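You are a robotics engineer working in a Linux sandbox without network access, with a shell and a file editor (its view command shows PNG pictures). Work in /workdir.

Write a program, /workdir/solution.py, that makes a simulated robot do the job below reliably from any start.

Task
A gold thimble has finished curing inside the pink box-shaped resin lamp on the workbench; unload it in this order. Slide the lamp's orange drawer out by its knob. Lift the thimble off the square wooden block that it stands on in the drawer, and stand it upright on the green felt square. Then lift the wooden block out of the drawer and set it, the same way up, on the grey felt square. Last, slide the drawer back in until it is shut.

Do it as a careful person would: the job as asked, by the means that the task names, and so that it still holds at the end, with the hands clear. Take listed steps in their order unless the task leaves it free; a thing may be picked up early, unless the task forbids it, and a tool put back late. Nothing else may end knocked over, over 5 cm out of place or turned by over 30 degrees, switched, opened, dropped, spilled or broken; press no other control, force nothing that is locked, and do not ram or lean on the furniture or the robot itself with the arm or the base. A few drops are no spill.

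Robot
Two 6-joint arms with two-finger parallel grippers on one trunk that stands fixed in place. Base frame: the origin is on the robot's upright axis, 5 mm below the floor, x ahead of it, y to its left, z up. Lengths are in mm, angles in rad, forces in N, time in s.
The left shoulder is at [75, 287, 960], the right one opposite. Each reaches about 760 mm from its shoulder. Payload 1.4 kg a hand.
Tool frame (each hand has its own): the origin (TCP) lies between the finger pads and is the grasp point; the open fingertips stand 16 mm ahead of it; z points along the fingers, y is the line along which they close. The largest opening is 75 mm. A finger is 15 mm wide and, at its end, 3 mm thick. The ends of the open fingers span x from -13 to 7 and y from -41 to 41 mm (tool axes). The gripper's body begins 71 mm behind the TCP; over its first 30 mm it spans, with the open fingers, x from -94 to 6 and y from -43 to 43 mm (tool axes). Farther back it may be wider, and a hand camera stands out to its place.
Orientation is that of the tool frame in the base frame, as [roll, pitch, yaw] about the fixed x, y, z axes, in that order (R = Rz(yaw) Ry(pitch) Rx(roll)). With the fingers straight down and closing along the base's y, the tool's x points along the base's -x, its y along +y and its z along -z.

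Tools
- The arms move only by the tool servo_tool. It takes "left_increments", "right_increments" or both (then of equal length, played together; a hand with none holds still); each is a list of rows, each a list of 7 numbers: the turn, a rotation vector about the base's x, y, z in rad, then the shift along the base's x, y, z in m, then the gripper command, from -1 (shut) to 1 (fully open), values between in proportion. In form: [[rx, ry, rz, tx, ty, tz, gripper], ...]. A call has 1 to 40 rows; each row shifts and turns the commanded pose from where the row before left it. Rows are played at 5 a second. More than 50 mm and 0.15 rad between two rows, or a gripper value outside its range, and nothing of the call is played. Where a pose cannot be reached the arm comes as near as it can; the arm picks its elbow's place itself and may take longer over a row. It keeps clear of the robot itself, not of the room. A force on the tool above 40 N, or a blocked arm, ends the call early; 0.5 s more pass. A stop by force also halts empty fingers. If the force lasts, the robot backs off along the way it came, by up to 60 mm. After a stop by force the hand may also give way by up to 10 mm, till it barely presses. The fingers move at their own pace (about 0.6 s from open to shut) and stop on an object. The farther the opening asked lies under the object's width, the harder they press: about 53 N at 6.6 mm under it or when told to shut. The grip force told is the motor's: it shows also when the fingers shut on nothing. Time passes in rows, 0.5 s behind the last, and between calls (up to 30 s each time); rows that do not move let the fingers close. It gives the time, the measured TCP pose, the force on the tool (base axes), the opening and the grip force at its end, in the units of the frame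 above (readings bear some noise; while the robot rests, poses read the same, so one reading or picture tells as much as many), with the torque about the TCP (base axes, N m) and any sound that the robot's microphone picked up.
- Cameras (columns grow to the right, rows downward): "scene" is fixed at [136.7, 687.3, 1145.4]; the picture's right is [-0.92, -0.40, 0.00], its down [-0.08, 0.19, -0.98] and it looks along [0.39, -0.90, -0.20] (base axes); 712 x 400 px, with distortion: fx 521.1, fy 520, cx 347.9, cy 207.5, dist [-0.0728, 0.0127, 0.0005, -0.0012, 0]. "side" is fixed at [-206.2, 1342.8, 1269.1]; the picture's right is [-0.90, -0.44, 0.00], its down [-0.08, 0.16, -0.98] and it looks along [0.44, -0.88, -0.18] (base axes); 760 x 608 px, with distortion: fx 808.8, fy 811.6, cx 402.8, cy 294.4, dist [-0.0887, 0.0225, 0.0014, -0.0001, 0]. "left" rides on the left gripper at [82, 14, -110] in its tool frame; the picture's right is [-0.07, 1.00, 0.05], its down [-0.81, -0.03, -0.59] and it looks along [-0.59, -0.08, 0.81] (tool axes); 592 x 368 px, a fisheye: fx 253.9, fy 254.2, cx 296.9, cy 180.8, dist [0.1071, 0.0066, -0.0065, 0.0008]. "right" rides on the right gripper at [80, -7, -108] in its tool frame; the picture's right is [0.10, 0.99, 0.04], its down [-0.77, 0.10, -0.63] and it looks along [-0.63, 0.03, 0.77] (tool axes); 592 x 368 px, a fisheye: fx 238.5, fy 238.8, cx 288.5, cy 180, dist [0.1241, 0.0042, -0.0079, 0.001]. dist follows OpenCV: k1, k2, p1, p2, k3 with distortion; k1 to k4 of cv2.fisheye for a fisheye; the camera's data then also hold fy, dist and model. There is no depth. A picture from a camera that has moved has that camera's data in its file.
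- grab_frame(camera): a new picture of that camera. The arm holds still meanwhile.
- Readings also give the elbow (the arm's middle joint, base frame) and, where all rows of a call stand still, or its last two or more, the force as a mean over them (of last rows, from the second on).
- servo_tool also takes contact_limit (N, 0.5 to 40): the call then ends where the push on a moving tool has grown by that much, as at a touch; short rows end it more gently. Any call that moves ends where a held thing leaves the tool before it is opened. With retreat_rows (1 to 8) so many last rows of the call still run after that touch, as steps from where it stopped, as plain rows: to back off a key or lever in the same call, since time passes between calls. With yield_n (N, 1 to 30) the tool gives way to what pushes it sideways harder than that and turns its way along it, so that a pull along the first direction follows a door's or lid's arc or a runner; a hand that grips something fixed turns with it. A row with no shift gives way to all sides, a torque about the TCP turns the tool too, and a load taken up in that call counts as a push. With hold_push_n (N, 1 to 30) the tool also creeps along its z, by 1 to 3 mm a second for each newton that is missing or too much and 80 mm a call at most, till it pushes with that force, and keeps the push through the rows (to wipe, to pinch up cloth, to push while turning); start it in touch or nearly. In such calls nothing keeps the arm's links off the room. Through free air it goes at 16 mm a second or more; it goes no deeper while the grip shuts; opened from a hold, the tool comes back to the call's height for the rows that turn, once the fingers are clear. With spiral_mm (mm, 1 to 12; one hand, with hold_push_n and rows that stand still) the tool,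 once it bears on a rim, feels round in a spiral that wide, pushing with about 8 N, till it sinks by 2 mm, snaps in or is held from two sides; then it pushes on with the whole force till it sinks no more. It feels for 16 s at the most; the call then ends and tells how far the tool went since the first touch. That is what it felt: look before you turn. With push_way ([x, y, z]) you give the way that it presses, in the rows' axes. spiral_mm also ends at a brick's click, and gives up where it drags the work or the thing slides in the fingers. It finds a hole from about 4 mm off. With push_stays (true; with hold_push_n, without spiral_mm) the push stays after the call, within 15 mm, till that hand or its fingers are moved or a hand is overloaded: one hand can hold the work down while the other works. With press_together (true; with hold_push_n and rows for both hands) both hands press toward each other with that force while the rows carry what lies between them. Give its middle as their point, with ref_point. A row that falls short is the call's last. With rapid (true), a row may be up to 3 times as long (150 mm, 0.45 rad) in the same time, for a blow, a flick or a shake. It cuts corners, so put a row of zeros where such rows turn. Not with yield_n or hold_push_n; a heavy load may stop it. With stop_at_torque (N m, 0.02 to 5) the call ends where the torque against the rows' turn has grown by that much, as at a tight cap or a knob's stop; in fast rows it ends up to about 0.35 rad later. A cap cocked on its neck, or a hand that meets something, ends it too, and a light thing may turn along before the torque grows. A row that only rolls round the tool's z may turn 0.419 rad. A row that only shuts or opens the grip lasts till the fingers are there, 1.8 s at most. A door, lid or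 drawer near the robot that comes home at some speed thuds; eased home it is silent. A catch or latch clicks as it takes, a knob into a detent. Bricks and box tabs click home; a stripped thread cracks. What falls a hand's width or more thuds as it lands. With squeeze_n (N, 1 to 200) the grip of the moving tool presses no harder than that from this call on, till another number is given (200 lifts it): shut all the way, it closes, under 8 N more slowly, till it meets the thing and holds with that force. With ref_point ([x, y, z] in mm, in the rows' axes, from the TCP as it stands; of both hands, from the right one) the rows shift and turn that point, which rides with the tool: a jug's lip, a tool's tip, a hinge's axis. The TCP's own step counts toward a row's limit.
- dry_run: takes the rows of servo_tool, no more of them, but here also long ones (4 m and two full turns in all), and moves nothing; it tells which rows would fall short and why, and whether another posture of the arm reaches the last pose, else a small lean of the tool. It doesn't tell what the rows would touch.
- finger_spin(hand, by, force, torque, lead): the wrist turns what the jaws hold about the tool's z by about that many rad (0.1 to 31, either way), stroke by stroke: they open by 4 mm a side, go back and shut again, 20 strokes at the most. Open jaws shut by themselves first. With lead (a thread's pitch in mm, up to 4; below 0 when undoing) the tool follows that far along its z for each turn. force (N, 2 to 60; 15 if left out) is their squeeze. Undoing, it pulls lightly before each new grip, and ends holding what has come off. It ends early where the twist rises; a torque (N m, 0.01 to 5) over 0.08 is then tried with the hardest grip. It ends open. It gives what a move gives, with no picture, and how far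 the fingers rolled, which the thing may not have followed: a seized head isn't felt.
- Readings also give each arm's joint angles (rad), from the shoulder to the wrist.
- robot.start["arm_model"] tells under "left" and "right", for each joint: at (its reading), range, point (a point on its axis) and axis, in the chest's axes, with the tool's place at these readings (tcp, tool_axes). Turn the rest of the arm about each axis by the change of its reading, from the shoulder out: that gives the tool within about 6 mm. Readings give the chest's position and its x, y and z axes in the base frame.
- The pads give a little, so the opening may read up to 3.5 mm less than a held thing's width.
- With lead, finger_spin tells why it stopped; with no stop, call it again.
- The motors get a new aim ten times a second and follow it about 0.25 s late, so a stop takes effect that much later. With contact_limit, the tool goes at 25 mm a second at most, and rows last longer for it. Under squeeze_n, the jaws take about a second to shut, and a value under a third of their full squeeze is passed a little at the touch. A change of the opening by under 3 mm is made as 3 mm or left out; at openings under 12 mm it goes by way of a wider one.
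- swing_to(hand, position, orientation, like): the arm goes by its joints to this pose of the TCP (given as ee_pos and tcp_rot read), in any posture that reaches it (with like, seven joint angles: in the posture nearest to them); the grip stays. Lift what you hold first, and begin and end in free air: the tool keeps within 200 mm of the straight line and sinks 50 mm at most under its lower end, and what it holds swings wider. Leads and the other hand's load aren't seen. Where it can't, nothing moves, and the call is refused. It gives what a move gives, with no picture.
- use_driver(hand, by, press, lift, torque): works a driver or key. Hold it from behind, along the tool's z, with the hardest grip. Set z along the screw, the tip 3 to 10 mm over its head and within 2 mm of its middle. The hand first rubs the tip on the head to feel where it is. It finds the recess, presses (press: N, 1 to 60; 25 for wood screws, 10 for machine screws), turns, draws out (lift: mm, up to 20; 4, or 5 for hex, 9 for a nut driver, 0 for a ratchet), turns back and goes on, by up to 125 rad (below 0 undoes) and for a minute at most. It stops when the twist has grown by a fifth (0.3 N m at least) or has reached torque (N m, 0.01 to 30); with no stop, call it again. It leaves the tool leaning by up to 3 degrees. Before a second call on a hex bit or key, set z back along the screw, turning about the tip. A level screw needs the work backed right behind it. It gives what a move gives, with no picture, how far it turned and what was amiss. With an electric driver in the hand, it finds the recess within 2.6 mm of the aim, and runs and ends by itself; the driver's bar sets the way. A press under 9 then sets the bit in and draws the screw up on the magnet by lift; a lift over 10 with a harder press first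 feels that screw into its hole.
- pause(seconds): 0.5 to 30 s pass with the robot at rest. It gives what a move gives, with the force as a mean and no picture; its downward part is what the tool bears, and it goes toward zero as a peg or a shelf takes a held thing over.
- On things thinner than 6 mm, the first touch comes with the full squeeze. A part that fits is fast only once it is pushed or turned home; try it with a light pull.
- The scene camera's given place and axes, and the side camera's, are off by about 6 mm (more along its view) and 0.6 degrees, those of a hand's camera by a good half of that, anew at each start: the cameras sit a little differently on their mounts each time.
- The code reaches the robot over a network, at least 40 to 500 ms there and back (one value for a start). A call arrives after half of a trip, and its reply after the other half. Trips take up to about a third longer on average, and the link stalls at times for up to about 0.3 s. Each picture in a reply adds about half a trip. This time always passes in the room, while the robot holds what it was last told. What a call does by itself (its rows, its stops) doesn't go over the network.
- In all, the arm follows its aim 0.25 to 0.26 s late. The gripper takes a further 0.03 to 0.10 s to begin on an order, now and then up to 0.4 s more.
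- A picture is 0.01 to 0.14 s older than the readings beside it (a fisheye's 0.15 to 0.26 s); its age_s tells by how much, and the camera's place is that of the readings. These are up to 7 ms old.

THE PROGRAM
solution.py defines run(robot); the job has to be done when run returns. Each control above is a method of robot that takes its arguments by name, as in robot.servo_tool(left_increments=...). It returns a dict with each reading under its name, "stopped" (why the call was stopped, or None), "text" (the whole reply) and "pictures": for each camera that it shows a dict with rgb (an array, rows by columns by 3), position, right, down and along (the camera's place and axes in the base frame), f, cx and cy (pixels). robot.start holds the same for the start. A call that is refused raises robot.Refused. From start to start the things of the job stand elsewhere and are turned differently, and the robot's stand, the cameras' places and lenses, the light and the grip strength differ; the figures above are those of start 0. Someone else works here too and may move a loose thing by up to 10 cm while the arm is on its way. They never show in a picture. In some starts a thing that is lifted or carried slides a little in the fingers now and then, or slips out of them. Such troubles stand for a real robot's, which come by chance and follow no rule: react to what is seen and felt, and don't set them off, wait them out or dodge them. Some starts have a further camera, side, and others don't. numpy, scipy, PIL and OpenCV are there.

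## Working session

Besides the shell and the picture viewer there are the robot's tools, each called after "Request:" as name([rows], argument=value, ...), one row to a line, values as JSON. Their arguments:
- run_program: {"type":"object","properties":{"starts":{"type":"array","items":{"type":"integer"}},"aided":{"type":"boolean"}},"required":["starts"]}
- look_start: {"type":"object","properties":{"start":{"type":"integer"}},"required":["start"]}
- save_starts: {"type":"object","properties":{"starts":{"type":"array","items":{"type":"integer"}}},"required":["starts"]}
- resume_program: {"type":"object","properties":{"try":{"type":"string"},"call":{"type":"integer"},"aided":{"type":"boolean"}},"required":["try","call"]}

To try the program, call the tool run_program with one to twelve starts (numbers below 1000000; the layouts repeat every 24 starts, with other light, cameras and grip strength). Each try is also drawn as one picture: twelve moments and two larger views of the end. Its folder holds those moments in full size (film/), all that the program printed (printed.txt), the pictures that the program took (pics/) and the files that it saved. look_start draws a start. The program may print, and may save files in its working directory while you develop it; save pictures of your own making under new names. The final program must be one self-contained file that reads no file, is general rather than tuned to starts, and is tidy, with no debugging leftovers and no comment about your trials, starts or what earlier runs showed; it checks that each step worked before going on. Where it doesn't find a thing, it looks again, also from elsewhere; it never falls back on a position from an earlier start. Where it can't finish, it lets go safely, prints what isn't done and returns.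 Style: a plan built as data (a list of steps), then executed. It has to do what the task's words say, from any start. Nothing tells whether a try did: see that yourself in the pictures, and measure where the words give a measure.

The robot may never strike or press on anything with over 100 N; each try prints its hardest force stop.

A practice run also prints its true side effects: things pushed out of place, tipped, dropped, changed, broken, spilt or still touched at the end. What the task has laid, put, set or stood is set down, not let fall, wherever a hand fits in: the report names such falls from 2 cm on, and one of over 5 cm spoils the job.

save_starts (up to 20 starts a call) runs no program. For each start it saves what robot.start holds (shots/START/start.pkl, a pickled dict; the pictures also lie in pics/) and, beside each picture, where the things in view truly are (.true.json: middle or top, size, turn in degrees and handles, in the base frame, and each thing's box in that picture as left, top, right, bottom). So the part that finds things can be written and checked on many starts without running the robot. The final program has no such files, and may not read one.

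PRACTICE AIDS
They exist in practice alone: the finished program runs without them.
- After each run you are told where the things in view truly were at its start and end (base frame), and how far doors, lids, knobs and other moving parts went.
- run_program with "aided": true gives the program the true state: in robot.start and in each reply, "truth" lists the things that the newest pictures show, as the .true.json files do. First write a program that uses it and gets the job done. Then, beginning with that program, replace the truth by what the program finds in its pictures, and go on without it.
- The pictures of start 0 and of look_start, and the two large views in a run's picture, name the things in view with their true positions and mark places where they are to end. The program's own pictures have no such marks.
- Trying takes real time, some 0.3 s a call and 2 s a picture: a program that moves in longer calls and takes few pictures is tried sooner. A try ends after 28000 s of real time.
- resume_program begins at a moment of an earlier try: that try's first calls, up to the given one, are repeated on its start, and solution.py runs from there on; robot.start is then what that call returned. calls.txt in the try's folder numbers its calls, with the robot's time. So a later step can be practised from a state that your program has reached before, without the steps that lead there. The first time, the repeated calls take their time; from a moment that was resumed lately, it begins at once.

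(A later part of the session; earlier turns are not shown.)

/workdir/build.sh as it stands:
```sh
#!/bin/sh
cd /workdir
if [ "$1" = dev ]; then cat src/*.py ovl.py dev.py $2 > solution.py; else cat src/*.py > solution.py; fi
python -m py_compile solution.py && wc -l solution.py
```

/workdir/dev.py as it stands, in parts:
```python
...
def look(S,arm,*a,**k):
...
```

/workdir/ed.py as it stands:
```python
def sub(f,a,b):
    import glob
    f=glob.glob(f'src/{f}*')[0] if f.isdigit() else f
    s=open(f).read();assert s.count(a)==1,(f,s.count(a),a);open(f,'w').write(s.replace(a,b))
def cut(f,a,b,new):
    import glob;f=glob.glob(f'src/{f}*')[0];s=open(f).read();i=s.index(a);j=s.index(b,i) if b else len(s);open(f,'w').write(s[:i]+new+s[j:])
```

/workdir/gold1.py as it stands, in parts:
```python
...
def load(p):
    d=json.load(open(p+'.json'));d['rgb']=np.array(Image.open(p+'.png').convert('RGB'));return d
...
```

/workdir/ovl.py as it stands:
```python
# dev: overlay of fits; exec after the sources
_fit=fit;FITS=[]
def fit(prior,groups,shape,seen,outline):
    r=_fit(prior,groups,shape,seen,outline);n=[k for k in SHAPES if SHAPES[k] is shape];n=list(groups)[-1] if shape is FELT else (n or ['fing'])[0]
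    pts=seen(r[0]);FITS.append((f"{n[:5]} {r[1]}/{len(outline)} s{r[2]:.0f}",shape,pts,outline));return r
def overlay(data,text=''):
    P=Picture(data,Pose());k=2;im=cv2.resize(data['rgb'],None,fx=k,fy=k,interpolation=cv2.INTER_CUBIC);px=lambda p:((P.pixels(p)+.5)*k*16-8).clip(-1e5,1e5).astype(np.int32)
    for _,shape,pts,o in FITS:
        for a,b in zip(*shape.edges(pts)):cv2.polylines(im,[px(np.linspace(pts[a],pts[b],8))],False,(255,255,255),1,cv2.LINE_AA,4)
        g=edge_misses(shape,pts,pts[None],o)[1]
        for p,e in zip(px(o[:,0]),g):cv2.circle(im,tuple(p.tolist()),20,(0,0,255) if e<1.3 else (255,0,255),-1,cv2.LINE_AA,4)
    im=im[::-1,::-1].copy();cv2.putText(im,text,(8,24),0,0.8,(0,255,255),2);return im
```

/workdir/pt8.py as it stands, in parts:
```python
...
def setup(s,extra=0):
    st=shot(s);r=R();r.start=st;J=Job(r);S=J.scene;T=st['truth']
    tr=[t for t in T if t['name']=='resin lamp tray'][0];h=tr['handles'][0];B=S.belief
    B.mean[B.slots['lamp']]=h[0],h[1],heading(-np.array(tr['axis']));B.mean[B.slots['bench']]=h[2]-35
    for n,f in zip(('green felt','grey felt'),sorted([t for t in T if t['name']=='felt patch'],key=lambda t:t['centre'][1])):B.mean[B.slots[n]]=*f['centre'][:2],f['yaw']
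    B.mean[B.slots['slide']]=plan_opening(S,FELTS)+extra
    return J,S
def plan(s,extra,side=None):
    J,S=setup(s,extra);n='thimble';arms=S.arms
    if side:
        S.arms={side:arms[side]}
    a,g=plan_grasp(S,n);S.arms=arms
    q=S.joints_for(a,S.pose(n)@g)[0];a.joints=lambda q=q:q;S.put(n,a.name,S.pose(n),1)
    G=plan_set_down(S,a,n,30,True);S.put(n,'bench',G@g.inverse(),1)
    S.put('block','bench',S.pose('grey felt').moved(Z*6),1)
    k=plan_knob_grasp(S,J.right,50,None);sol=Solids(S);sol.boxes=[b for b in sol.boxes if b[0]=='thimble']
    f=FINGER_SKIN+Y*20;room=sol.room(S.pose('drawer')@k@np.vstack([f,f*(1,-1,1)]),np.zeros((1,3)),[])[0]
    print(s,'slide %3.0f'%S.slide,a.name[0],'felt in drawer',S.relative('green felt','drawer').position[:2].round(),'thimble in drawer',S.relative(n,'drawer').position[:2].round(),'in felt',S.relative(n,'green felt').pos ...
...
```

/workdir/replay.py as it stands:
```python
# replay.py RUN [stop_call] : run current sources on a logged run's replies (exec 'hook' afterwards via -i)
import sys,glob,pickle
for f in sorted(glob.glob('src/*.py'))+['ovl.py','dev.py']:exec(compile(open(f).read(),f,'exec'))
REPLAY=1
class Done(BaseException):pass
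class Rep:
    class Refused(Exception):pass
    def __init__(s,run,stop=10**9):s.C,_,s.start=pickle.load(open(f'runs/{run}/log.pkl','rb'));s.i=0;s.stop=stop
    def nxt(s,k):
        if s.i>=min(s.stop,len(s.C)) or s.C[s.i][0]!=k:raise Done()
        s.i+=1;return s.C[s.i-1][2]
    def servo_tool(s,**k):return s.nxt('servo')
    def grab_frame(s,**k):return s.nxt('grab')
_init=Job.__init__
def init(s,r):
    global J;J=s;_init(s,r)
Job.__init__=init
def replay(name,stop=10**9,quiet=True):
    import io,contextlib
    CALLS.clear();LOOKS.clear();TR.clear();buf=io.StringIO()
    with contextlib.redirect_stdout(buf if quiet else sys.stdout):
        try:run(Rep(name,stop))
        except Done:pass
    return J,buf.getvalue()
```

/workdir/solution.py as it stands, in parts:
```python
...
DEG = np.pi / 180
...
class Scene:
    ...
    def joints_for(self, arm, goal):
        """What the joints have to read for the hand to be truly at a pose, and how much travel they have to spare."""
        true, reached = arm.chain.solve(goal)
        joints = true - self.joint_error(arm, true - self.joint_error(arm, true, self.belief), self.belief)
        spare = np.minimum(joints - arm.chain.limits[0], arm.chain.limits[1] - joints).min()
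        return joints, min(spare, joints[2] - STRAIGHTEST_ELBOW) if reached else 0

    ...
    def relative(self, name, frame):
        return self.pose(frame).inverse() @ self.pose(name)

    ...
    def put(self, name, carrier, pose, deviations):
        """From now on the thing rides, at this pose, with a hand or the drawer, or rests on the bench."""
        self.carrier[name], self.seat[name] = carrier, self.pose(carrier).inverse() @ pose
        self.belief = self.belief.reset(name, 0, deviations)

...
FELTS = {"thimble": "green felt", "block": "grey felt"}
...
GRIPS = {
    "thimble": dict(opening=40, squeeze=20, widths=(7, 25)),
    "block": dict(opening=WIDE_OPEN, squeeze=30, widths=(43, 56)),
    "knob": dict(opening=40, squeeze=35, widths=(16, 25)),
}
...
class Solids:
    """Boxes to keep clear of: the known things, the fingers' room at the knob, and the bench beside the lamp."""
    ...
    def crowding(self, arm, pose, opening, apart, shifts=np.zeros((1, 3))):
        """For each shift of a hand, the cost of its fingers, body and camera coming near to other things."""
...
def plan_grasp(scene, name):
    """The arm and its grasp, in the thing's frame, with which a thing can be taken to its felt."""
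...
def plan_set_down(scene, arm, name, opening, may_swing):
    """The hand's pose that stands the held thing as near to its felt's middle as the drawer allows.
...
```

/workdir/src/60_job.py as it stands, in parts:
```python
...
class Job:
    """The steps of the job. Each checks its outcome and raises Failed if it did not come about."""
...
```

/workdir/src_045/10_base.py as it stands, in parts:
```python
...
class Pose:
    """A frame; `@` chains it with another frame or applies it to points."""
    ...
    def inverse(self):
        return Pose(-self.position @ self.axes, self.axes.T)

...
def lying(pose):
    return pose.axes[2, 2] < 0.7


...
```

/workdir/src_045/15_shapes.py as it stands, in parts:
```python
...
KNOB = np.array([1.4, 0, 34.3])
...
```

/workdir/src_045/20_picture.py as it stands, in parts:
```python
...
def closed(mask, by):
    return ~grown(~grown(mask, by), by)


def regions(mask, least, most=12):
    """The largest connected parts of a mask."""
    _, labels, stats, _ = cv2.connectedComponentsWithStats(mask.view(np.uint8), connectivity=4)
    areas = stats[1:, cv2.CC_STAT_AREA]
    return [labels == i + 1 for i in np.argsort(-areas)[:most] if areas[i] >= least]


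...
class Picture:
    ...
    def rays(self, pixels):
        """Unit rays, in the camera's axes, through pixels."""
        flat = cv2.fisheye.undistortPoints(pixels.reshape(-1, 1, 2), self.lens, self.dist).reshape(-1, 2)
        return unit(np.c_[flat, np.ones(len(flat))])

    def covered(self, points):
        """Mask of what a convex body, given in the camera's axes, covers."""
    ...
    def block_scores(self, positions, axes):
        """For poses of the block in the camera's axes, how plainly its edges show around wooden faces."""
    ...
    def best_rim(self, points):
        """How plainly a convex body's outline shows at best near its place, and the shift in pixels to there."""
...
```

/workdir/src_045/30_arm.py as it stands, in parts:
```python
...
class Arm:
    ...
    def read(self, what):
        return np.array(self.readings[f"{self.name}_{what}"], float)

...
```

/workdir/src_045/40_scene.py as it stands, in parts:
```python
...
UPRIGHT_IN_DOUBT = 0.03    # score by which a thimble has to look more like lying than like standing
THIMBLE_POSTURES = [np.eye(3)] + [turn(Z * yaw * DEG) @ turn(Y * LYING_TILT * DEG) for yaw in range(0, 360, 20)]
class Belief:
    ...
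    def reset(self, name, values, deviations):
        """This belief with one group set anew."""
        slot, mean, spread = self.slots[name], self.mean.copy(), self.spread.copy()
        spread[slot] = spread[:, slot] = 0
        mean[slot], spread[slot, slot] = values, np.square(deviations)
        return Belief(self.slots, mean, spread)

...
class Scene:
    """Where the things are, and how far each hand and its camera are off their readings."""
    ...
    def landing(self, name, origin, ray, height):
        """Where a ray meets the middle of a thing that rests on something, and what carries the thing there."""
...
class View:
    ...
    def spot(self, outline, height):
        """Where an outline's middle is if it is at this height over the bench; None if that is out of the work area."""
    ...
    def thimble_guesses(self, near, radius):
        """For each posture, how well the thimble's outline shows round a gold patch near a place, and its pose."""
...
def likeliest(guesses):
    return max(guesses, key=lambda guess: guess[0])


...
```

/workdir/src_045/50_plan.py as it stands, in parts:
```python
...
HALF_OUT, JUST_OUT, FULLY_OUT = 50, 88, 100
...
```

Request:
run_program(starts=[3019,9601,9617,9612,9610,26], aided=true)

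```text
start 3019: the program ran to its end; ended at 132 s after 93 calls; force stops 0; side effects: print block is still touched; print block was dragged, not carried; picture: runs/048_start3019/film.png
truly, at the start (base frame, mm): resin lamp tray middle [731.0, 35.0, 886.0], slid to 0.0 (shut 0.0, open 105.0); thimble middle [737.0, 35.0, 914.0], turned -83.0 degrees; felt patch middle [574.0, 8.0, 870.0], turned -10.0 degrees; printing block middle [737.0, 35.0, 892.0], turned -83.0 degrees; felt patch middle [521.0, 218.0, 870.0], turned -96.0 degrees; tape cassette middle [567.0, -362.0, 875.0], turned -48.0 degrees; chipboard tag middle [531.0, -441.0, 868.0], turned -75.0 degrees; felt flower middle [428.0, 210.0, 869.0], turned -82.0 degrees; rubber stamp middle [621.0, -443.0, 902.0], turned -89.0 degrees; resin pendant middle [477.0, -32.0, 870.0], turned -84.0 degrees; resin pendant middle [467.0, 29.0, 870.0], turned -132.0 degrees; sign board middle [558.0, -589.0, 873.0], turned -83.0 degrees; label printer print key middle [727.0, -222.0, 918.0], slid to -0.0 (shut 0.0, open 3.0); ink pad middle [717.0, -416.0, 873.0], turned -135.0 degrees; wooden tag middle [411.0, 374.0, 869.0], turned -107.0 degrees; label printer text key middle [719.0, -153.0, 918.0], slid to -0.0 (shut 0.0, open 3.0)
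truly, at the end (base frame, mm): resin lamp tray middle [639.0, 24.0, 886.0], slid to 92.5 (shut 0.0, open 105.0); thimble middle [668.0, 14.0, 914.0], turned -81.0 degrees; felt patch middle [574.0, 8.0, 870.0], turned -10.0 degrees; printing block middle [650.0, 20.0, 892.0], turned -83.0 degrees; felt patch middle [521.0, 218.0, 870.0], turned -96.0 degrees; resin lamp start key middle [733.0, -15.0, 958.0], slid to -0.0 (shut 0.0, open 3.0); resin lamp middle [767.0, 39.0, 912.0], turned -83.0 degrees; resin pendant middle [467.0, 29.0, 870.0], turned -132.0 degrees; resin pendant middle [477.0, -32.0, 870.0], turned -84.0 degrees; glue gun dock power switch middle [645.0, 216.0, 891.0], turned to -10.0 degrees (shut -10.0, open 10.0); label printer text key middle [719.0, -153.0, 918.0], slid to -0.0 (shut 0.0, open 3.0); glue gun dock middle [687.0, 251.0, 887.0], turned -83.0 degrees; glue gun trigger middle [692.0, 252.0, 966.0], slid to -0.0 (shut 0.0, open 9.0); glue gun middle [717.0, 255.0, 956.0], turned -83.0 degrees; chipboard tag middle [531.0, -441.0, 868.0], turned -75.0 degrees; label printer middle [760.0, -183.0, 893.0], turned -83.0 degrees
truly, parts that move: resin lamp tray slides from 0 (shut) to 105 (open) mm: 0 at the start, 0 to 104.2 on the way, 92.5 at the end; label printer print key slides from 0 (shut) to 3 (open) mm: -0 at the start, -0 to -0 on the way, -0 at the end; label printer text key slides from 0 (shut) to 3 (open) mm: -0 at the start, -0 to -0 on the way, -0 at the end; glue gun dock power switch turns from -10 (shut) to 10 (open) degrees: -10 at the start, -10 to -10 on the way, -10 at the end; glue gun trigger slides from 0 (shut) to 9 (open) mm: -0 at the start, -0 to -0 on the way, -0 at the end; resin lamp start key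 slides from 0 (shut) to 3 (open) mm: -0 at the start, -0 to -0 on the way, -0 at the end

start 9601: the program ran to its end; ended at 136 s after 86 calls; force stops 0; side effects: print block is still touched; print block was dragged, not carried; picture: runs/048_start9601/film.png
truly, at the start (base frame, mm): resin lamp tray middle [666.0, 16.0, 878.0], slid to 0.0 (shut 0.0, open 105.0); thimble middle [672.0, 16.0, 908.0], turned -85.0 degrees; felt patch middle [455.0, -229.0, 862.0], turned -167.0 degrees; printing block middle [672.0, 16.0, 884.0], turned -85.0 degrees; felt patch middle [424.0, 137.0, 862.0], turned 164.0 degrees; resin pendant middle [388.0, -54.0, 863.0], turned -68.0 degrees; resin pendant middle [402.0, 18.0, 863.0], turned -103.0 degrees; felt flower middle [370.0, 205.0, 862.0], turned -88.0 degrees; wooden tag middle [426.0, 284.0, 862.0], turned -141.0 degrees; tape cassette middle [490.0, -343.0, 867.0], turned -54.0 degrees; chipboard tag middle [422.0, -433.0, 861.0], turned -96.0 degrees; label printer text key middle [648.0, -171.0, 911.0], slid to -0.0 (shut 0.0, open 3.0); glue gun dock power switch middle [585.0, 200.0, 884.0], turned to -10.0 degrees (shut -10.0, open 10.0); label printer print key middle [654.0, -241.0, 911.0], slid to -0.0 (shut 0.0, open 3.0); rubber stamp middle [527.0, -439.0, 894.0], turned -108.0 degrees; resin lamp start key middle [666.0, -34.0, 951.0], slid to -0.0 (shut 0.0, open 3.0)
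truly, at the end (base frame, mm): resin lamp tray middle [565.0, 11.0, 878.0], slid to 100.6 (shut 0.0, open 105.0); thimble middle [578.0, 15.0, 908.0], turned -100.0 degrees; felt patch middle [455.0, -229.0, 862.0], turned -167.0 degrees; printing block middle [573.0, 17.0, 884.0], turned -86.0 degrees; felt patch middle [424.0, 137.0, 862.0], turned 164.0 degrees; resin lamp start key middle [664.0, -32.0, 951.0], slid to -0.0 (shut 0.0, open 3.0); resin lamp middle [701.0, 21.0, 904.0], turned -86.0 degrees; resin pendant middle [402.0, 18.0, 863.0], turned -103.0 degrees; resin pendant middle [388.0, -54.0, 863.0], turned -68.0 degrees; label printer text key middle [648.0, -171.0, 911.0], slid to -0.0 (shut 0.0, open 3.0); glue gun dock power switch middle [585.0, 200.0, 884.0], turned to -10.0 degrees (shut -10.0, open 10.0); wooden tag middle [426.0, 284.0, 862.0], turned -141.0 degrees; label printer middle [689.0, -203.0, 885.0], turned -85.0 degrees; glue gun dock middle [628.0, 233.0, 879.0], turned -85.0 degrees; glue gun trigger middle [633.0, 234.0, 959.0], slid to -0.0 (shut 0.0, open 9.0); embosser crank middle [479.0, 572.0, 918.0], turned to 0.0 degrees (shut 0.0, open 1080.0)
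truly, parts that move: resin lamp tray slides from 0 (shut) to 105 (open) mm: 0 at the start, 0 to 100.9 on the way, 100.6 at the end; label printer text key slides from 0 (shut) to 3 (open) mm: -0 at the start, -0 to -0 on the way, -0 at the end; glue gun dock power switch turns from -10 (shut) to 10 (open) degrees: -10 at the start, -10 to -10 on the way, -10 at the end; label printer print key slides from 0 (shut) to 3 (open) mm: -0 at the start, -0 to -0 on the way, -0 at the end; resin lamp start key slides from 0 (shut) to 3 (open) mm: -0 at the start, -0 to -0 on the way, -0 at the end; glue gun trigger slides from 0 (shut) to 9 (open) mm: -0 at the start, -0 to -0 on the way, -0 at the end; embosser crank turns from 0 (shut) to 1080 (open) degrees: 0 at the start, 0 to 0 on the way, 0 at the end; embosser roller turns from 0 (shut) to 360 (open) degrees: 0 at the start, 0 to 0 on the way, 0 at the end

start 9617: the program ran to its end; ended at 138 s after 80 calls; force stops 0; side effects: print block was dragged, not carried; picture: runs/048_start9617/film.png
truly, at the start (base frame, mm): resin lamp tray middle [680.0, -50.0, 874.0], slid to 0.0 (shut 0.0, open 105.0); felt patch middle [492.0, -56.0, 858.0], turned -86.0 degrees; printing block middle [686.0, -51.0, 880.0], turned -95.0 degrees; felt patch middle [483.0, 98.0, 858.0], turned -48.0 degrees; resin pendant middle [405.0, -63.0, 859.0], turned -95.0 degrees; resin pendant middle [399.0, 3.0, 859.0], turned -126.0 degrees; felt flower middle [432.0, 199.0, 858.0], turned -93.0 degrees; tape cassette middle [428.0, -341.0, 863.0], turned -88.0 degrees; chipboard tag middle [402.0, -415.0, 857.0], turned -92.0 degrees; wooden tag middle [467.0, 322.0, 858.0], turned -37.0 degrees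; label printer text key middle [630.0, -232.0, 907.0], slid to -0.0 (shut 0.0, open 3.0); label printer print key middle [624.0, -302.0, 907.0], slid to -0.0 (shut 0.0, open 3.0); rubber stamp middle [541.0, -405.0, 890.0], turned -153.0 degrees; resin lamp start key middle [671.0, -100.0, 947.0], slid to -0.0 (shut 0.0, open 3.0); glue gun dock power switch middle [631.0, 144.0, 880.0], turned to -10.0 degrees (shut -10.0, open 10.0); label printer middle [665.0, -270.0, 881.0], turned -95.0 degrees
truly, at the end (base frame, mm): resin lamp tray middle [578.0, -42.0, 874.0], slid to 102.3 (shut 0.0, open 105.0); thimble middle [598.0, -37.0, 904.0], turned -98.0 degrees; felt patch middle [492.0, -56.0, 858.0], turned -86.0 degrees; printing block middle [585.0, -39.0, 880.0], turned -93.0 degrees; felt patch middle [483.0, 98.0, 858.0], turned -48.0 degrees; resin lamp start key middle [671.0, -100.0, 947.0], slid to -0.0 (shut 0.0, open 3.0); resin lamp middle [715.0, -53.0, 900.0], turned -95.0 degrees; resin pendant middle [405.0, -63.0, 859.0], turned -95.0 degrees; resin pendant middle [399.0, 3.0, 859.0], turned -126.0 degrees; label printer text key middle [630.0, -232.0, 907.0], slid to -0.0 (shut 0.0, open 3.0); glue gun dock power switch middle [631.0, 144.0, 880.0], turned to -10.0 degrees (shut -10.0, open 10.0); wooden tag middle [467.0, 322.0, 858.0], turned -37.0 degrees; label printer middle [665.0, -270.0, 881.0], turned -95.0 degrees; glue gun dock middle [679.0, 171.0, 875.0], turned -95.0 degrees; glue gun trigger middle [684.0, 170.0, 955.0], slid to -0.0 (shut 0.0, open 9.0); glue gun middle [709.0, 168.0, 944.0], turned -95.0 degrees
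truly, parts that move: resin lamp tray slides from 0 (shut) to 105 (open) mm: 0 at the start, 0 to 102.4 on the way, 102.3 at the end; label printer text key slides from 0 (shut) to 3 (open) mm: -0 at the start, -0 to -0 on the way, -0 at the end; label printer print key slides from 0 (shut) to 3 (open) mm: -0 at the start, -0 to -0 on the way, -0 at the end; resin lamp start key slides from 0 (shut) to 3 (open) mm: -0 at the start, -0 to -0 on the way, -0 at the end; glue gun dock power switch turns from -10 (shut) to 10 (open) degrees: -10 at the start, -10 to -10 on the way, -10 at the end; glue gun trigger slides from 0 (shut) to 9 (open) mm: -0 at the start, -0 to -0 on the way, -0 at the end; embosser crank turns from 0 (shut) to 1080 (open) degrees: 0 at the start, 0 to 0 on the way, 0 at the end

start 9612: the program ran to its end; ended at 133 s after 79 calls; force stops 0; side effects: print block is still touched; print block was dragged, not carried; picture: runs/048_start9612/film.png
truly, at the start (base frame, mm): resin lamp tray middle [752.0, -35.0, 879.0], slid to 0.0 (shut 0.0, open 105.0); felt patch middle [559.0, -244.0, 862.0], turned -104.0 degrees; felt patch middle [589.0, 60.0, 862.0], turned 138.0 degrees; resin pendant middle [471.0, -15.0, 863.0], turned -66.0 degrees; resin pendant middle [475.0, -96.0, 863.0], turned -66.0 degrees; felt flower middle [476.0, 177.0, 862.0], turned -93.0 degrees; wooden tag middle [494.0, 312.0, 862.0], turned -71.0 degrees; tape cassette middle [559.0, -384.0, 868.0], turned -52.0 degrees; chipboard tag middle [489.0, -459.0, 861.0], turned -96.0 degrees
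truly, at the end (base frame, mm): resin lamp tray middle [648.0, -38.0, 879.0], slid to 103.5 (shut 0.0, open 105.0); thimble middle [665.0, -34.0, 907.0], turned -113.0 degrees; felt patch middle [559.0, -244.0, 862.0], turned -104.0 degrees; printing block middle [657.0, -38.0, 885.0], turned -88.0 degrees; felt patch middle [589.0, 60.0, 862.0], turned 138.0 degrees; resin lamp middle [787.0, -34.0, 905.0], turned -88.0 degrees; resin pendant middle [471.0, -15.0, 863.0], turned -66.0 degrees; resin pendant middle [475.0, -96.0, 863.0], turned -66.0 degrees; label printer text key middle [723.0, -221.0, 911.0], slid to -0.0 (shut 0.0, open 3.0); glue gun dock power switch middle [681.0, 152.0, 884.0], turned to -10.0 degrees (shut -10.0, open 10.0); glue gun dock middle [725.0, 184.0, 880.0], turned -88.0 degrees; glue gun trigger middle [730.0, 184.0, 959.0], slid to -0.0 (shut 0.0, open 9.0); label printer middle [762.0, -255.0, 886.0], turned -88.0 degrees; wooden tag middle [494.0, 312.0, 862.0], turned -71.0 degrees; glue gun middle [755.0, 185.0, 949.0], turned -88.0 degrees; leather patch middle [459.0, 536.0, 862.0], turned -88.0 degrees
truly, parts that move: resin lamp tray slides from 0 (shut) to 105 (open) mm: 0 at the start, 0 to 103.9 on the way, 103.5 at the end; glue gun dock power switch turns from -10 (shut) to 10 (open) degrees: -10 at the start, -10 to -10 on the way, -10 at the end; glue gun trigger slides from 0 (shut) to 9 (open) mm: -0 at the start, -0 to -0 on the way, -0 at the end; embosser crank turns from 0 (shut) to 1080 (open) degrees: 0 at the start, 0 to 0 on the way, 0 at the end; embosser roller turns from 0 (shut) to 360 (open) degrees: 0 at the start, 0 to 0 on the way, 0 at the end; label printer text key slides from 0 (shut) to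 3 (open) mm: -0 at the start, -0 to -0 on the way, -0 at the end; label printer print key slides from 0 (shut) to 3 (open) mm: -0 at the start, -0 to -0 on the way, -0 at the end; resin lamp start key slides from 0 (shut) to 3 (open) mm: -0 at the start, -0 to -0 on the way, -0 at the end

start 9610: the program ran to its end; ended at 120 s after 80 calls; force stops 0; side effects: print block was dragged, not carried; picture: runs/048_start9610/film.png
truly, at the start (base frame, mm): resin lamp tray middle [733.0, 90.0, 880.0], slid to 0.0 (shut 0.0, open 105.0); thimble middle [738.0, 91.0, 910.0], turned -84.0 degrees; felt patch middle [500.0, -93.0, 864.0], turned 39.0 degrees; printing block middle [738.0, 91.0, 886.0], turned -84.0 degrees; felt patch middle [526.0, 289.0, 864.0], turned 74.0 degrees; chipboard tag middle [507.0, -359.0, 862.0], turned -79.0 degrees; felt flower middle [428.0, 269.0, 863.0], turned -83.0 degrees; rubber stamp middle [603.0, -362.0, 896.0], turned -111.0 degrees; tape cassette middle [636.0, -257.0, 869.0], turned -129.0 degrees; resin pendant middle [450.0, 85.0, 864.0], turned -122.0 degrees; wooden tag middle [440.0, 435.0, 863.0], turned -121.0 degrees; sign board middle [558.0, -534.0, 867.0], turned -84.0 degrees; resin pendant middle [455.0, 10.0, 864.0], turned -90.0 degrees; ink pad middle [739.0, -347.0, 867.0], turned -129.0 degrees; stamps drawer middle [672.0, -440.0, 725.0], slid to 0.0 (shut 0.0, open 328.0); glue gun dock power switch middle [647.0, 272.0, 885.0], turned to -10.0 degrees (shut -10.0, open 10.0)
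truly, at the end (base frame, mm): resin lamp tray middle [629.0, 78.0, 880.0], slid to 103.8 (shut 0.0, open 105.0); thimble middle [642.0, 75.0, 910.0], turned -94.0 degrees; felt patch middle [500.0, -93.0, 864.0], turned 39.0 degrees; printing block middle [637.0, 75.0, 886.0], turned -83.0 degrees; felt patch middle [526.0, 289.0, 864.0], turned 74.0 degrees; resin lamp start key middle [734.0, 40.0, 952.0], slid to -0.0 (shut 0.0, open 3.0); resin lamp middle [768.0, 94.0, 906.0], turned -83.0 degrees; resin pendant middle [450.0, 85.0, 864.0], turned -122.0 degrees; resin pendant middle [455.0, 10.0, 864.0], turned -90.0 degrees; glue gun dock power switch middle [647.0, 272.0, 885.0], turned to -10.0 degrees (shut -10.0, open 10.0); label printer text key middle [719.0, -98.0, 912.0], slid to -0.0 (shut 0.0, open 3.0); glue gun dock middle [689.0, 307.0, 881.0], turned -84.0 degrees; glue gun trigger middle [694.0, 307.0, 960.0], slid to -0.0 (shut 0.0, open 9.0); chipboard tag middle [507.0, -359.0, 862.0], turned -79.0 degrees; glue gun middle [718.0, 310.0, 950.0], turned -84.0 degrees; label printer middle [761.0, -128.0, 887.0], turned -84.0 degrees
truly, parts that move: resin lamp tray slides from 0 (shut) to 105 (open) mm: 0 at the start, 0 to 104 on the way, 103.8 at the end; stamps drawer slides from 0 (shut) to 328 (open) mm: 0 at the start, 0 to 0 on the way, 0 at the end; glue gun dock power switch turns from -10 (shut) to 10 (open) degrees: -10 at the start, -10 to -10 on the way, -10 at the end; glue gun trigger slides from 0 (shut) to 9 (open) mm: -0 at the start, -0 to -0 on the way, -0 at the end; label printer print key slides from 0 (shut) to 3 (open) mm: -0 at the start, -0 to -0 on the way, -0 at the end; resin lamp start key slides from 0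 (shut) to 3 (open) mm: -0 at the start, -0 to -0 on the way, -0 at the end; label printer text key slides from 0 (shut) to 3 (open) mm: -0 at the start, -0 to -0 on the way, -0 at the end

start 26: the program ran to its end; ended at 157 s after 89 calls; force stops 0; side effects: print block was dragged, not carried; picture: runs/048_start26/film.png
truly, at the start (base frame, mm): resin lamp tray middle [669.0, -110.0, 876.0], slid to 0.0 (shut 0.0, open 105.0); thimble middle [674.0, -111.0, 904.0], turned -95.0 degrees; felt patch middle [383.0, -257.0, 859.0], turned 39.0 degrees; printing block middle [674.0, -111.0, 882.0], turned -95.0 degrees; felt patch middle [520.0, 7.0, 859.0], turned 144.0 degrees; resin pendant middle [395.0, -140.0, 860.0], turned -41.0 degrees; felt flower middle [421.0, 135.0, 859.0], turned -96.0 degrees; resin pendant middle [392.0, -57.0, 860.0], turned -66.0 degrees; wooden tag middle [462.0, 216.0, 859.0], turned -62.0 degrees; tape cassette middle [460.0, -375.0, 865.0], turned -143.0 degrees; chipboard tag middle [353.0, -472.0, 858.0], turned -93.0 degrees; glue gun dock power switch middle [621.0, 85.0, 881.0], turned to -10.0 degrees (shut -10.0, open 10.0); label printer text key middle [619.0, -292.0, 908.0], slid to -0.0 (shut 0.0, open 3.0); resin lamp start key middle [660.0, -160.0, 948.0], slid to -0.0 (shut 0.0, open 3.0); label printer print key middle [613.0, -361.0, 908.0], slid to -0.0 (shut 0.0, open 3.0); glue gun trigger middle [673.0, 110.0, 956.0], slid to -0.0 (shut 0.0, open 9.0)
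truly, at the end (base frame, mm): resin lamp tray middle [567.0, -102.0, 876.0], slid to 101.8 (shut 0.0, open 105.0); thimble middle [573.0, -104.0, 904.0], turned -107.0 degrees; felt patch middle [383.0, -257.0, 859.0], turned 39.0 degrees; printing block middle [572.0, -97.0, 882.0], turned -95.0 degrees; felt patch middle [520.0, 7.0, 859.0], turned 144.0 degrees; resin lamp start key middle [660.0, -160.0, 948.0], slid to -0.0 (shut 0.0, open 3.0); resin lamp middle [704.0, -113.0, 902.0], turned -95.0 degrees; resin pendant middle [395.0, -140.0, 860.0], turned -41.0 degrees; resin pendant middle [392.0, -57.0, 860.0], turned -66.0 degrees; label printer text key middle [619.0, -292.0, 908.0], slid to -0.0 (shut 0.0, open 3.0); glue gun dock power switch middle [621.0, 85.0, 881.0], turned to -10.0 degrees (shut -10.0, open 10.0); leather patch middle [445.0, 491.0, 859.0], turned -95.0 degrees; glue gun trigger middle [673.0, 110.0, 956.0], slid to -0.0 (shut 0.0, open 9.0); glue gun dock middle [668.0, 111.0, 877.0], turned -95.0 degrees; label printer middle [653.0, -330.0, 883.0], turned -95.0 degrees; embosser crank middle [580.0, 470.0, 915.0], turned to 0.0 degrees (shut 0.0, open 1080.0)
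truly, parts that move: resin lamp tray slides from 0 (shut) to 105 (open) mm: 0 at the start, 0 to 101.8 on the way, 101.8 at the end; glue gun dock power switch turns from -10 (shut) to 10 (open) degrees: -10 at the start, -10 to -10 on the way, -10 at the end; label printer text key slides from 0 (shut) to 3 (open) mm: -0 at the start, -0 to -0 on the way, -0 at the end; resin lamp start key slides from 0 (shut) to 3 (open) mm: -0 at the start, -0 to -0 on the way, -0 at the end; label printer print key slides from 0 (shut) to 3 (open) mm: -0 at the start, -0 to -0 on the way, -0 at the end; glue gun trigger slides from 0 (shut) to 9 (open) mm: -0 at the start, -0 to -0 on the way, -0 at the end; embosser crank turns from 0 (shut) to 1080 (open) degrees: 0 at the start, 0 to 0 on the way, 0 at the end
```

```bash
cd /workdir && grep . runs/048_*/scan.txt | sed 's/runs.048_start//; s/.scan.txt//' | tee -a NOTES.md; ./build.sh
```

```text
26:SCAN right pitch 36 size [ 5. -8.]: 4/6=16.0 9/5=13.3 12/3=13.3 -1/5=17.9 -1/10=14.8 -6/6=16.8 -9/4=15.2 -11/7=14.0
3019:SCAN left pitch 48 size [ -9. -10.]: 4/2=14.8 10/5=12.0 13/5=13.0 2/10=13.7 -2/5=13.7 -5/6=13.0 -9/4=0.0
9601:SCAN right pitch 39 size [ 0. -3.]: 4/2=16.3 8/3=14.9 12/7=9.4 -1/5=18.0 -4/4=15.6 -6/3=16.1 -10/5=14.0 -13/4=0.0
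9610:SCAN left pitch 42 size [-6.  2.]: 4/3=15.8 8/2=14.9 13/5=13.8 2/6=16.3 -3/4=15.8 -5/5=14.9 -9/3=0.0
9612:SCAN right pitch 48 size [ 1. -8.]: 6/4=15.8 9/3=15.8 14/3=14.2 1/3=17.2 -1/4=15.8 -4/7=0.0
9617:SCAN right pitch 36 size [4. 1.]: 4/5=17.8 8/5=15.2 12/6=13.1 -1/5=18.6 -2/6=17.6 -7/4=16.6 -11/4=0.0
1476 solution.py
```

```bash
cd /workdir && python - <<'E'
from ed import sub, cut
sub('50','((pitch - 43) / 4, 0, 4.5)','((pitch - 33) / 3, 0, 4.5)')
sub('50','HALF_OUT, JUST_OUT, FULLY_OUT = 50, 88, 100','HALF_OUT, JUST_OUT, FULLY_OUT = 50, 86, 100')
sub('60','("thimble", 27, FULLY_OUT)','("thimble", 28, FULLY_OUT)')
sub('60','self.scene.slide < JUST_OUT - 6','self.scene.slide < JUST_OUT - 5')
sub('60','scene.slide < JUST_OUT - 8','scene.slide < JUST_OUT - 7')
sub('40','def landing(self, name, origin, ray, height):','def landing(self, name, origin, ray, height, overhang=0):')
sub('40','(local > low[:2]).all() and (local < high[:2]).all()','(local + overhang > low[:2]).all() and (local - overhang < high[:2]).all()')
cut('40','    def thimble_guesses(','    def block_scores(','''    def thimble_guesses(self, near, radius):
        """For each posture, how well the thimble's outline shows round a gold patch near a place, and its pose.

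        At the edge of a support, the outline's size tells whether the thimble is on it or behind it.
        """
        scene, picture, camera = self.scene, self.picture, self.camera(self.scene.belief)

        def posed(pixel, level, axes):
            ray = camera.axes @ picture.rays(pixel)[0]
            middle = camera.position + ray * (level - camera.position[2]) / min(ray[2], -1e-3)
            return Pose(middle - 9.5 * axes[:, 2], axes)

        def guess(pixel, level, axes):
            score, shift = picture.best_rim(self.seen("thimble", scene.belief, pose=posed(pixel, level, axes)))
            pose = posed(pixel + shift, level, axes)
            return score + UPRIGHT_IN_DOUBT * (not lying(pose)), pose

        patches = [[(0, None)] * len(THIMBLE_POSTURES)]
        for region in regions(closed(picture.gold, 3), 40):
            pixel = np.argwhere(region).mean(0)[::-1].copy()
            ray = camera.axes @ picture.rays(pixel)[0]
            landings = [scene.landing("thimble", camera.position, ray, 9.5, overhang)[0] for overhang in (-6, 12)]
            for level in {round(spot[2], 1) for spot in landings}:
                upright = posed(pixel, level, np.eye(3))
                if np.linalg.norm(upright.position - near) < 4 * radius:
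                    cover = picture.covered(self.seen("thimble", scene.belief, pose=upright))
                    if (cover & region).sum() > 0.25 * (cover | region).sum():
                        patches.append([guess(pixel, level, axes) for axes in THIMBLE_POSTURES])
        return max(patches, key=lambda guesses: max(score for score, _ in guesses))

''')
E
cat > q2.py <<'E'
# feed every picture of a logged (aided) run to the scene; compare thimble guesses (new / old landing) with the truth
import sys,glob,pickle,re
exec(open('replay.py').read())
np.set_printoptions(precision=0,suppress=True,linewidth=200)
def test(name):
    C,_,st=pickle.load(open(f'runs/{name}/log.pkl','rb'))
    class F:
        start=st
        def grab_frame(s,camera):return s.r
    f=F();J=Job(f);S=J.scene;S.lost|={'thimble','block'};out=[]
    for c in C:
        r=c[2]
        if 'left_ee_pos' in r:J.left.readings.update({k:v for k,v in r.items() if k.startswith(('left_','right_'))})
        if c[0]!='grab':continue
        T={t['name']:t for t in r.get('truth',[])};a=S.arms[list(r['pictures'])[0]];tr=T.get('resin lamp tray')
        if tr and abs(tr['at']-S.slide)>6:S.belief=S.belief.reset('slide',tr['at'],3)
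        f.r=r;v=S.look(a);t=T.get('thimble');b=T.get('printing block')
        if not(t and tr and b) or S.slide<80 or a.read('grip_width')<70 or abs(b['centre'][0]-tr['centre'][0])>15:continue
        true=S.pose('drawer')@KNOB+np.array(t['centre'])-tr['handles'][0]
        dist=np.linalg.norm(v.camera(S.belief).position-true)
        if dist>260:continue
        res=[];l0=Scene.landing
        for old in (0,1):
            if old:Scene.landing=lambda s,n,o,r,h,ov=0:l0(s,n,o,r,h)
            sc,p=likeliest(v.thimble_guesses(true,30));Scene.landing=l0
            res.append('%.2f/%s'%(sc,'%.0f'%np.linalg.norm(p@(Z*10)-true) if p else '-'))
        out.append('%s t%d %s'%(S.pose('drawer').inverse()@true,t['tilt'],res[0] if res[0]==res[1] else res[0]+' OLD '+res[1]))
    seen=[];[seen.append(o) for o in out if o not in seen];print(name,*seen[:7],sep=' | ')
import io,contextlib
for n in sys.argv[1:]:
    b=io.StringIO()
    with contextlib.redirect_stdout(b):test(n.split('/')[-1])
    sys.stdout.write((TR[-1] if TR and '|' in str(TR[-1]) else b.getvalue().splitlines()[-1])+'\n')
E
python - <<'E'
import pickle
C,_,st=pickle.load(open('/workdir/runs/046_start9619/log.pkl','rb'));print([t for t in st['truth'] if 'tray' in t['name']][0].keys())
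E
head -12 dev.py | cut -c1-160; python q2.py runs/046_start9619 2>&1 | tail -5 | cut -c1-600
```

```text
dict_keys(['name', 'centre', 'handles', 'moves', 'axis', 'now', 'shut_open'])

# ---- dev harness: logs every call, prints estimates against the truth
import pickle,traceback,sys
np.set_printoptions(linewidth=250,suppress=True,precision=1)
REPLAY=0;CALLS=[];LOOKS=[];TR={}
class Spy:
    def __init__(s,r):s.r=r;s.start=r.start;s.Refused=r.Refused
    def servo_tool(s,**k):
        o=s.r.servo_tool(**k);CALLS.append(('servo',k,{a:b for a,b in o.items() if a!='pictures'}))
        ex={a:b for a,b in o.items() if a not in s.start and 'allow a turn' not in a and 'mean force' not in a and 'stops so' not in a}
        if ex or o['stopped']:print('   !!',o['stopped'],{a:b for a,b in ex.items() if 'stopped' not in a})
        return o
                                       ~~~~^^^^^^^^^^^^^^^^^^
  File "/workdir/q2.py", line 16, in test
    if tr and abs(tr['at']-S.slide)>6:S.belief=S.belief.reset('slide',tr['at'],3)
                  ~~^^^^^^
KeyError: 'at'
```

```bash
cd /workdir && sed -i "s/tr\['at'\]/tr['now']/g; s/sys.stdout.write((TR.*/print(b.getvalue().splitlines()[-1])/" q2.py && ls -d runs/046_start9619 runs/01[678]_* runs/02[04]_* | xargs -P 4 -n 1 sh -c 'OMP_NUM_THREADS=1 python q2.py $0 2>&1 | tail -1 | tr -s " " | cut -c1-420'
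```

```text
IndexError: list index out of range
IndexError: list index out of range
IndexError: list index out of range
IndexError: list index out of range
IndexError: list index out of range
IndexError: list index out of range
IndexError: list index out of range
IndexError: list index out of range
IndexError: list index out of range
IndexError: list index out of range
IndexError: list index out of range
IndexError: list index out of range
IndexError: list index out of range
IndexError: list index out of range
IndexError: list index out of range
IndexError: list index out of range
IndexError: list index out of range
IndexError: list index out of range
IndexError: list index out of range
```

```bash
cd /workdir && python - <<'E'
s=open('q2.py').read()
s=s.replace("exec(open('replay.py').read())","for f in sorted(glob.glob('src/*.py')):exec(compile(open(f).read(),f,'exec'))")
s=s[:s.index('import io,contextlib')]+"for n in sys.argv[1:]:test(n.split('/')[-1])\n"
open('q2.py','w').write(s)
E
ls -d runs/046_start9619 runs/01[678]_* runs/02[04]_* | xargs -P 4 -n 1 sh -c 'OMP_NUM_THREADS=1 python q2.py $0 2>&1 | tail -1 | tr -s " " | tr -d "[]" | sed "s/\. / /g" | cut -c1-330'
```

```text
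016_start34
016_start132
016_start26
016_start17
017_start1 |  8 -171 7 t99 0.76/3 |  7 -171 7 t99 0.78/4 |  7 -171 7 t99 0.71/4
017_start17 |  76 -124 7 t99 0.71/4 |  76 -124 7 t99 0.74/4 |  76 -124 7 t99 0.72/3
017_start6 |  2 -149 7 t99 0.84/6 |  2 -149 7 t99 0.82/5 |  2 -149 7 t99 0.78/4 | -112 -244 12 t99 0.77/4 | -112 -244 12 t99 0.00/- | -113 -243 12 t99 0.77/4 | -114 -243 12 t99 0.00/-
018_start1 |  6 -109 7 t99 0.79/4 |  6 -109 7 t99 0.78/5 |  -53 -230 13 t99 0.70/4 |  -53 -230 13 t99 0.68/4 |  -53 -230 13 t99 0.64/3 |  -33 -228 13 t99 0.73/5 |  -32 -228 13 t99 0.70/6
018_start6 |  -12 -138 11 t0 0.88/3 |  -12 -138 11 t0 0.87/2 |  -12 -138 11 t0 0.86/2
020_start13
018_start17 |  -6 -77 7 t99 0.73/3 |  -6 -77 7 t99 0.73/4 |  -6 -77 7 t99 0.75/4 | -23 -22 13 t99 0.70/4 | -23 -22 13 t99 0.69/4 | -23 -22 13 t99 0.71/4 | -25 -29 13 t99 0.70/3
020_start20 | 209 -10 19 t0 0.00/- | 209 -9 19 t0 0.00/- | 209 -8 19 t0 0.00/-
020_start209 | 143 -26 20 t99 0.76/6 | 143 -25 20 t99 0.75/4 | 143 -26 20 t99 0.76/3
020_start7 | 127 25 19 t98 0.51/12 | 127 25 19 t98 0.73/5 | 127 25 19 t98 0.54/7
024_start18
024_start3 |  101 -131 6 t99 0.68/6 |  101 -131 6 t99 0.68/9 |  101 -131 6 t99 0.69/4
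024_start1 |  7 -122 11 t0 0.00/- |  7 -122 11 t0 0.85/2 |  7 -122 11 t0 0.84/3 |  -55 -226 16 t0 0.00/-
024_start261 | 56 -6 43 t98 0.65/4 | 56 -6 43 t98 0.63/9 | 56 -6 43 t98 0.67/4 | -129 -138 16 t0 0.00/- | -128 -138 16 t0 0.00/- | -128 -139 16 t0 0.00/-
046_start9619 | 101 -12 46 t0 0.68/5 | 101 -12 46 t0 0.67/5 | 101 -13 46 t0 0.70/5 | 101 -13 46 t0 0.72/5 | 101 -12 46 t0 0.72/5 | 101 -12 46 t0 0.70/5 | 101 -12 46 t0 0.70/6
```

```bash
cd /workdir && cat > q3.py <<'E'
import sys,glob,pickle,io,contextlib
for f in sorted(glob.glob('src/*.py')):exec(compile(open(f).read(),f,'exec'))
np.set_printoptions(precision=0,suppress=True,linewidth=200)
C,_,st=pickle.load(open('runs/046_start9619/log.pkl','rb'))
class F:
    start=st
    def grab_frame(s,camera):return s.r
f=F();J=Job(f);S=J.scene;n=0
for i,c in enumerate(C):
    r=c[2]
    if 'left_ee_pos' in r:J.left.readings.update({k:v for k,v in r.items() if k.startswith(('left_','right_'))})
    if i==62:S.lost.add('thimble')
    if c[0]!='grab':continue
    T={t['name']:t for t in r.get('truth',[])};a=S.arms[list(r['pictures'])[0]];tr=T.get('resin lamp tray')
    if tr and abs(tr['now']-S.slide)>6:S.belief=S.belief.reset('slide',tr['now'],3)
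    f.r=r;v=S.look(a)
    if i>62 and n<16:
        n+=1;near=S.pose('drawer')@np.array([101,-12,37.]);res=[];l0=Scene.landing
        for ov in (None,-6,12):
            if ov:Scene.landing=lambda s,n,o,r,h,_=0:l0(s,n,o,r,h,ov)
            sc,p=likeliest(v.thimble_guesses(near,50));Scene.landing=l0
            res.append('%.2f %s %s'%(sc,(S.pose('drawer').inverse()@p).position,'L'*bool(lying(p))) if p else '-')
        print(i,a.name[0],'%.0f'%np.linalg.norm(v.camera(S.belief).position-near),*res,sep=' | ')
E
python q3.py | tr -s ' '
```

```text
64 | r | 532 | 0.47 [21. -4. 17.] L | 0.47 [21. -4. 17.] L | 0.47 [21. -4. 17.] L
68 | l | 527 | - | - | -
70 | l | 277 | 0.80 [ 97. -11. 37.] | 0.76 [130. -36. 13.] | 0.80 [ 97. -11. 37.] 
72 | l | 258 | 0.78 [ 97. -12. 37.] | 0.72 [119. -44. 13.] | 0.78 [ 97. -12. 37.] 
75 | l | 526 | - | - | -
78 | r | 529 | - | - | -
81 | l | 487 | 0.68 [ 96. -12. 37.] | 0.67 [149. -55. 13.] | 0.68 [ 96. -12. 37.] 
84 | l | 276 | 0.79 [ 97. -12. 37.] | 0.76 [132. -38. 13.] | 0.79 [ 97. -12. 37.] 
86 | l | 258 | 0.79 [ 96. -12. 37.] | 0.71 [118. -45. 13.] | 0.79 [ 96. -12. 37.] 
89 | r | 488 | - | - | -
92 | l | 530 | - | - | -
95 | r | 528 | - | - | -
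98 | r | 529 | - | - | -
100 | l | 527 | - | - | -
102 | l | 276 | 0.80 [ 98. -12. 36.] | 0.76 [132. -38. 13.] | 0.80 [ 98. -12. 36.] 
104 | l | 259 | 0.80 [ 97. -13. 36.] | 0.70 [118. -44. 13.] | 0.80 [ 97. -13. 36.] 
```

```bash
cd /workdir && python pt8.py src 1 | head -9 | tr -s ' ' | sed 's/ kz.*//'; cat > pt9.py <<'E'
exec(open('pt8.py').read().split('def plan(')[0])
o=[]
for s in range(24):
    J,S=setup(s,1);r='%d:'%s
    for n,w in(('thimble',30),('block',63)):
        a,g=plan_grasp(S,n);P=S.pose(n)@g;q=S.joints_for(a,P)[0];a.joints=lambda q=q:q
        c=Solids(S).crowding(a,P,GRIPS[n]['opening'],[n,'block'])[0];S.put(n,a.name,S.pose(n),1)
        G=plan_set_down(S,a,n,w,True);S.put(n,'bench',G@g.inverse(),1)
        r+=' %s%.0f/c%.0f/d%.0f'%(a.name[0],np.arccos(-P.axes[2,2])/DEG,c,np.linalg.norm(S.relative(n,FELTS[n]).position[:2]))
    o.append(r)
print(*o,sep='\n')
E
python pt9.py src > /tmp/n.txt & python pt9.py src_045 > /tmp/o.txt; wait; paste /tmp/o.txt /tmp/n.txt | awk -F'\t' '$1!=$2'; wc -l /tmp/n.txt; ./build.sh; awk 'length>120' solution.py
```

```text
19 slide 84 l felt in drawer [-6. -8.] thimble in drawer [-27. -6.] in felt [-22. -4.] yaw 0 pitch 46 knob room 8.2
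19 slide 84 r felt in drawer [-6. -8.] thimble in drawer [-31. -6.] in felt [-25. -5.] yaw 16 pitch 47 knob room 6.4
19 slide 86 l felt in drawer [-4. -8.] thimble in drawer [-28. -5.] in felt [-25. -4.] yaw 0 pitch 46 knob room 8.9
19 slide 86 r felt in drawer [-4. -8.] thimble in drawer [-29. -5.] in felt [-25. -4.] yaw 1 pitch 47 knob room 5.0
19 slide 89 l felt in drawer [-1. -8.] thimble in drawer [-28. -5.] in felt [-27. -5.] yaw 0 pitch 46 knob room 9.2
19 slide 89 r felt in drawer [-1. -8.] thimble in drawer [-29. -5.] in felt [-28. -5.] yaw 1 pitch 47 knob room 5.3
9 slide 101 r felt in drawer [ -5. -44.] thimble in drawer [-11. -44.] in felt [5. 4.] yaw 39 pitch 45 knob room 5.7
16 slide 87 r felt in drawer [ -6. -35.] thimble in drawer [-18. -34.] in felt [-2. 12.] yaw 28 pitch 48 knob room 3.1
17 slide 101 r felt in drawer [-16. -21.] thimble in drawer [-18. -27.] in felt [ 5. -3.] yaw 14 pitch 36 knob room 4.8
3: r39/c0/d0 r42/c0/d0	3: r42/c0/d0 r42/c0/d0
5: r57/c0/d2 l42/c0/d0	5: r60/c1/d3 l42/c0/d0
7: r51/c0/d1 l45/c0/d0	7: r54/c0/d1 l45/c0/d0
9: r42/c0/d3 r45/c0/d0	9: r45/c0/d6 r45/c0/d0
13: r42/c0/d0 l36/c0/d0	13: r45/c0/d0 l36/c0/d0
19: l51/c0/d22 l51/c12/d1	19: l51/c0/d25 l51/c13/d1
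21: r48/c0/d0 r51/c0/d21	21: r48/c0/d0 r51/c0/d18
22: r54/c0/d2 l45/c0/d0	22: r57/c0/d2 l45/c0/d0
24 /tmp/n.txt
1483 solution.py
```

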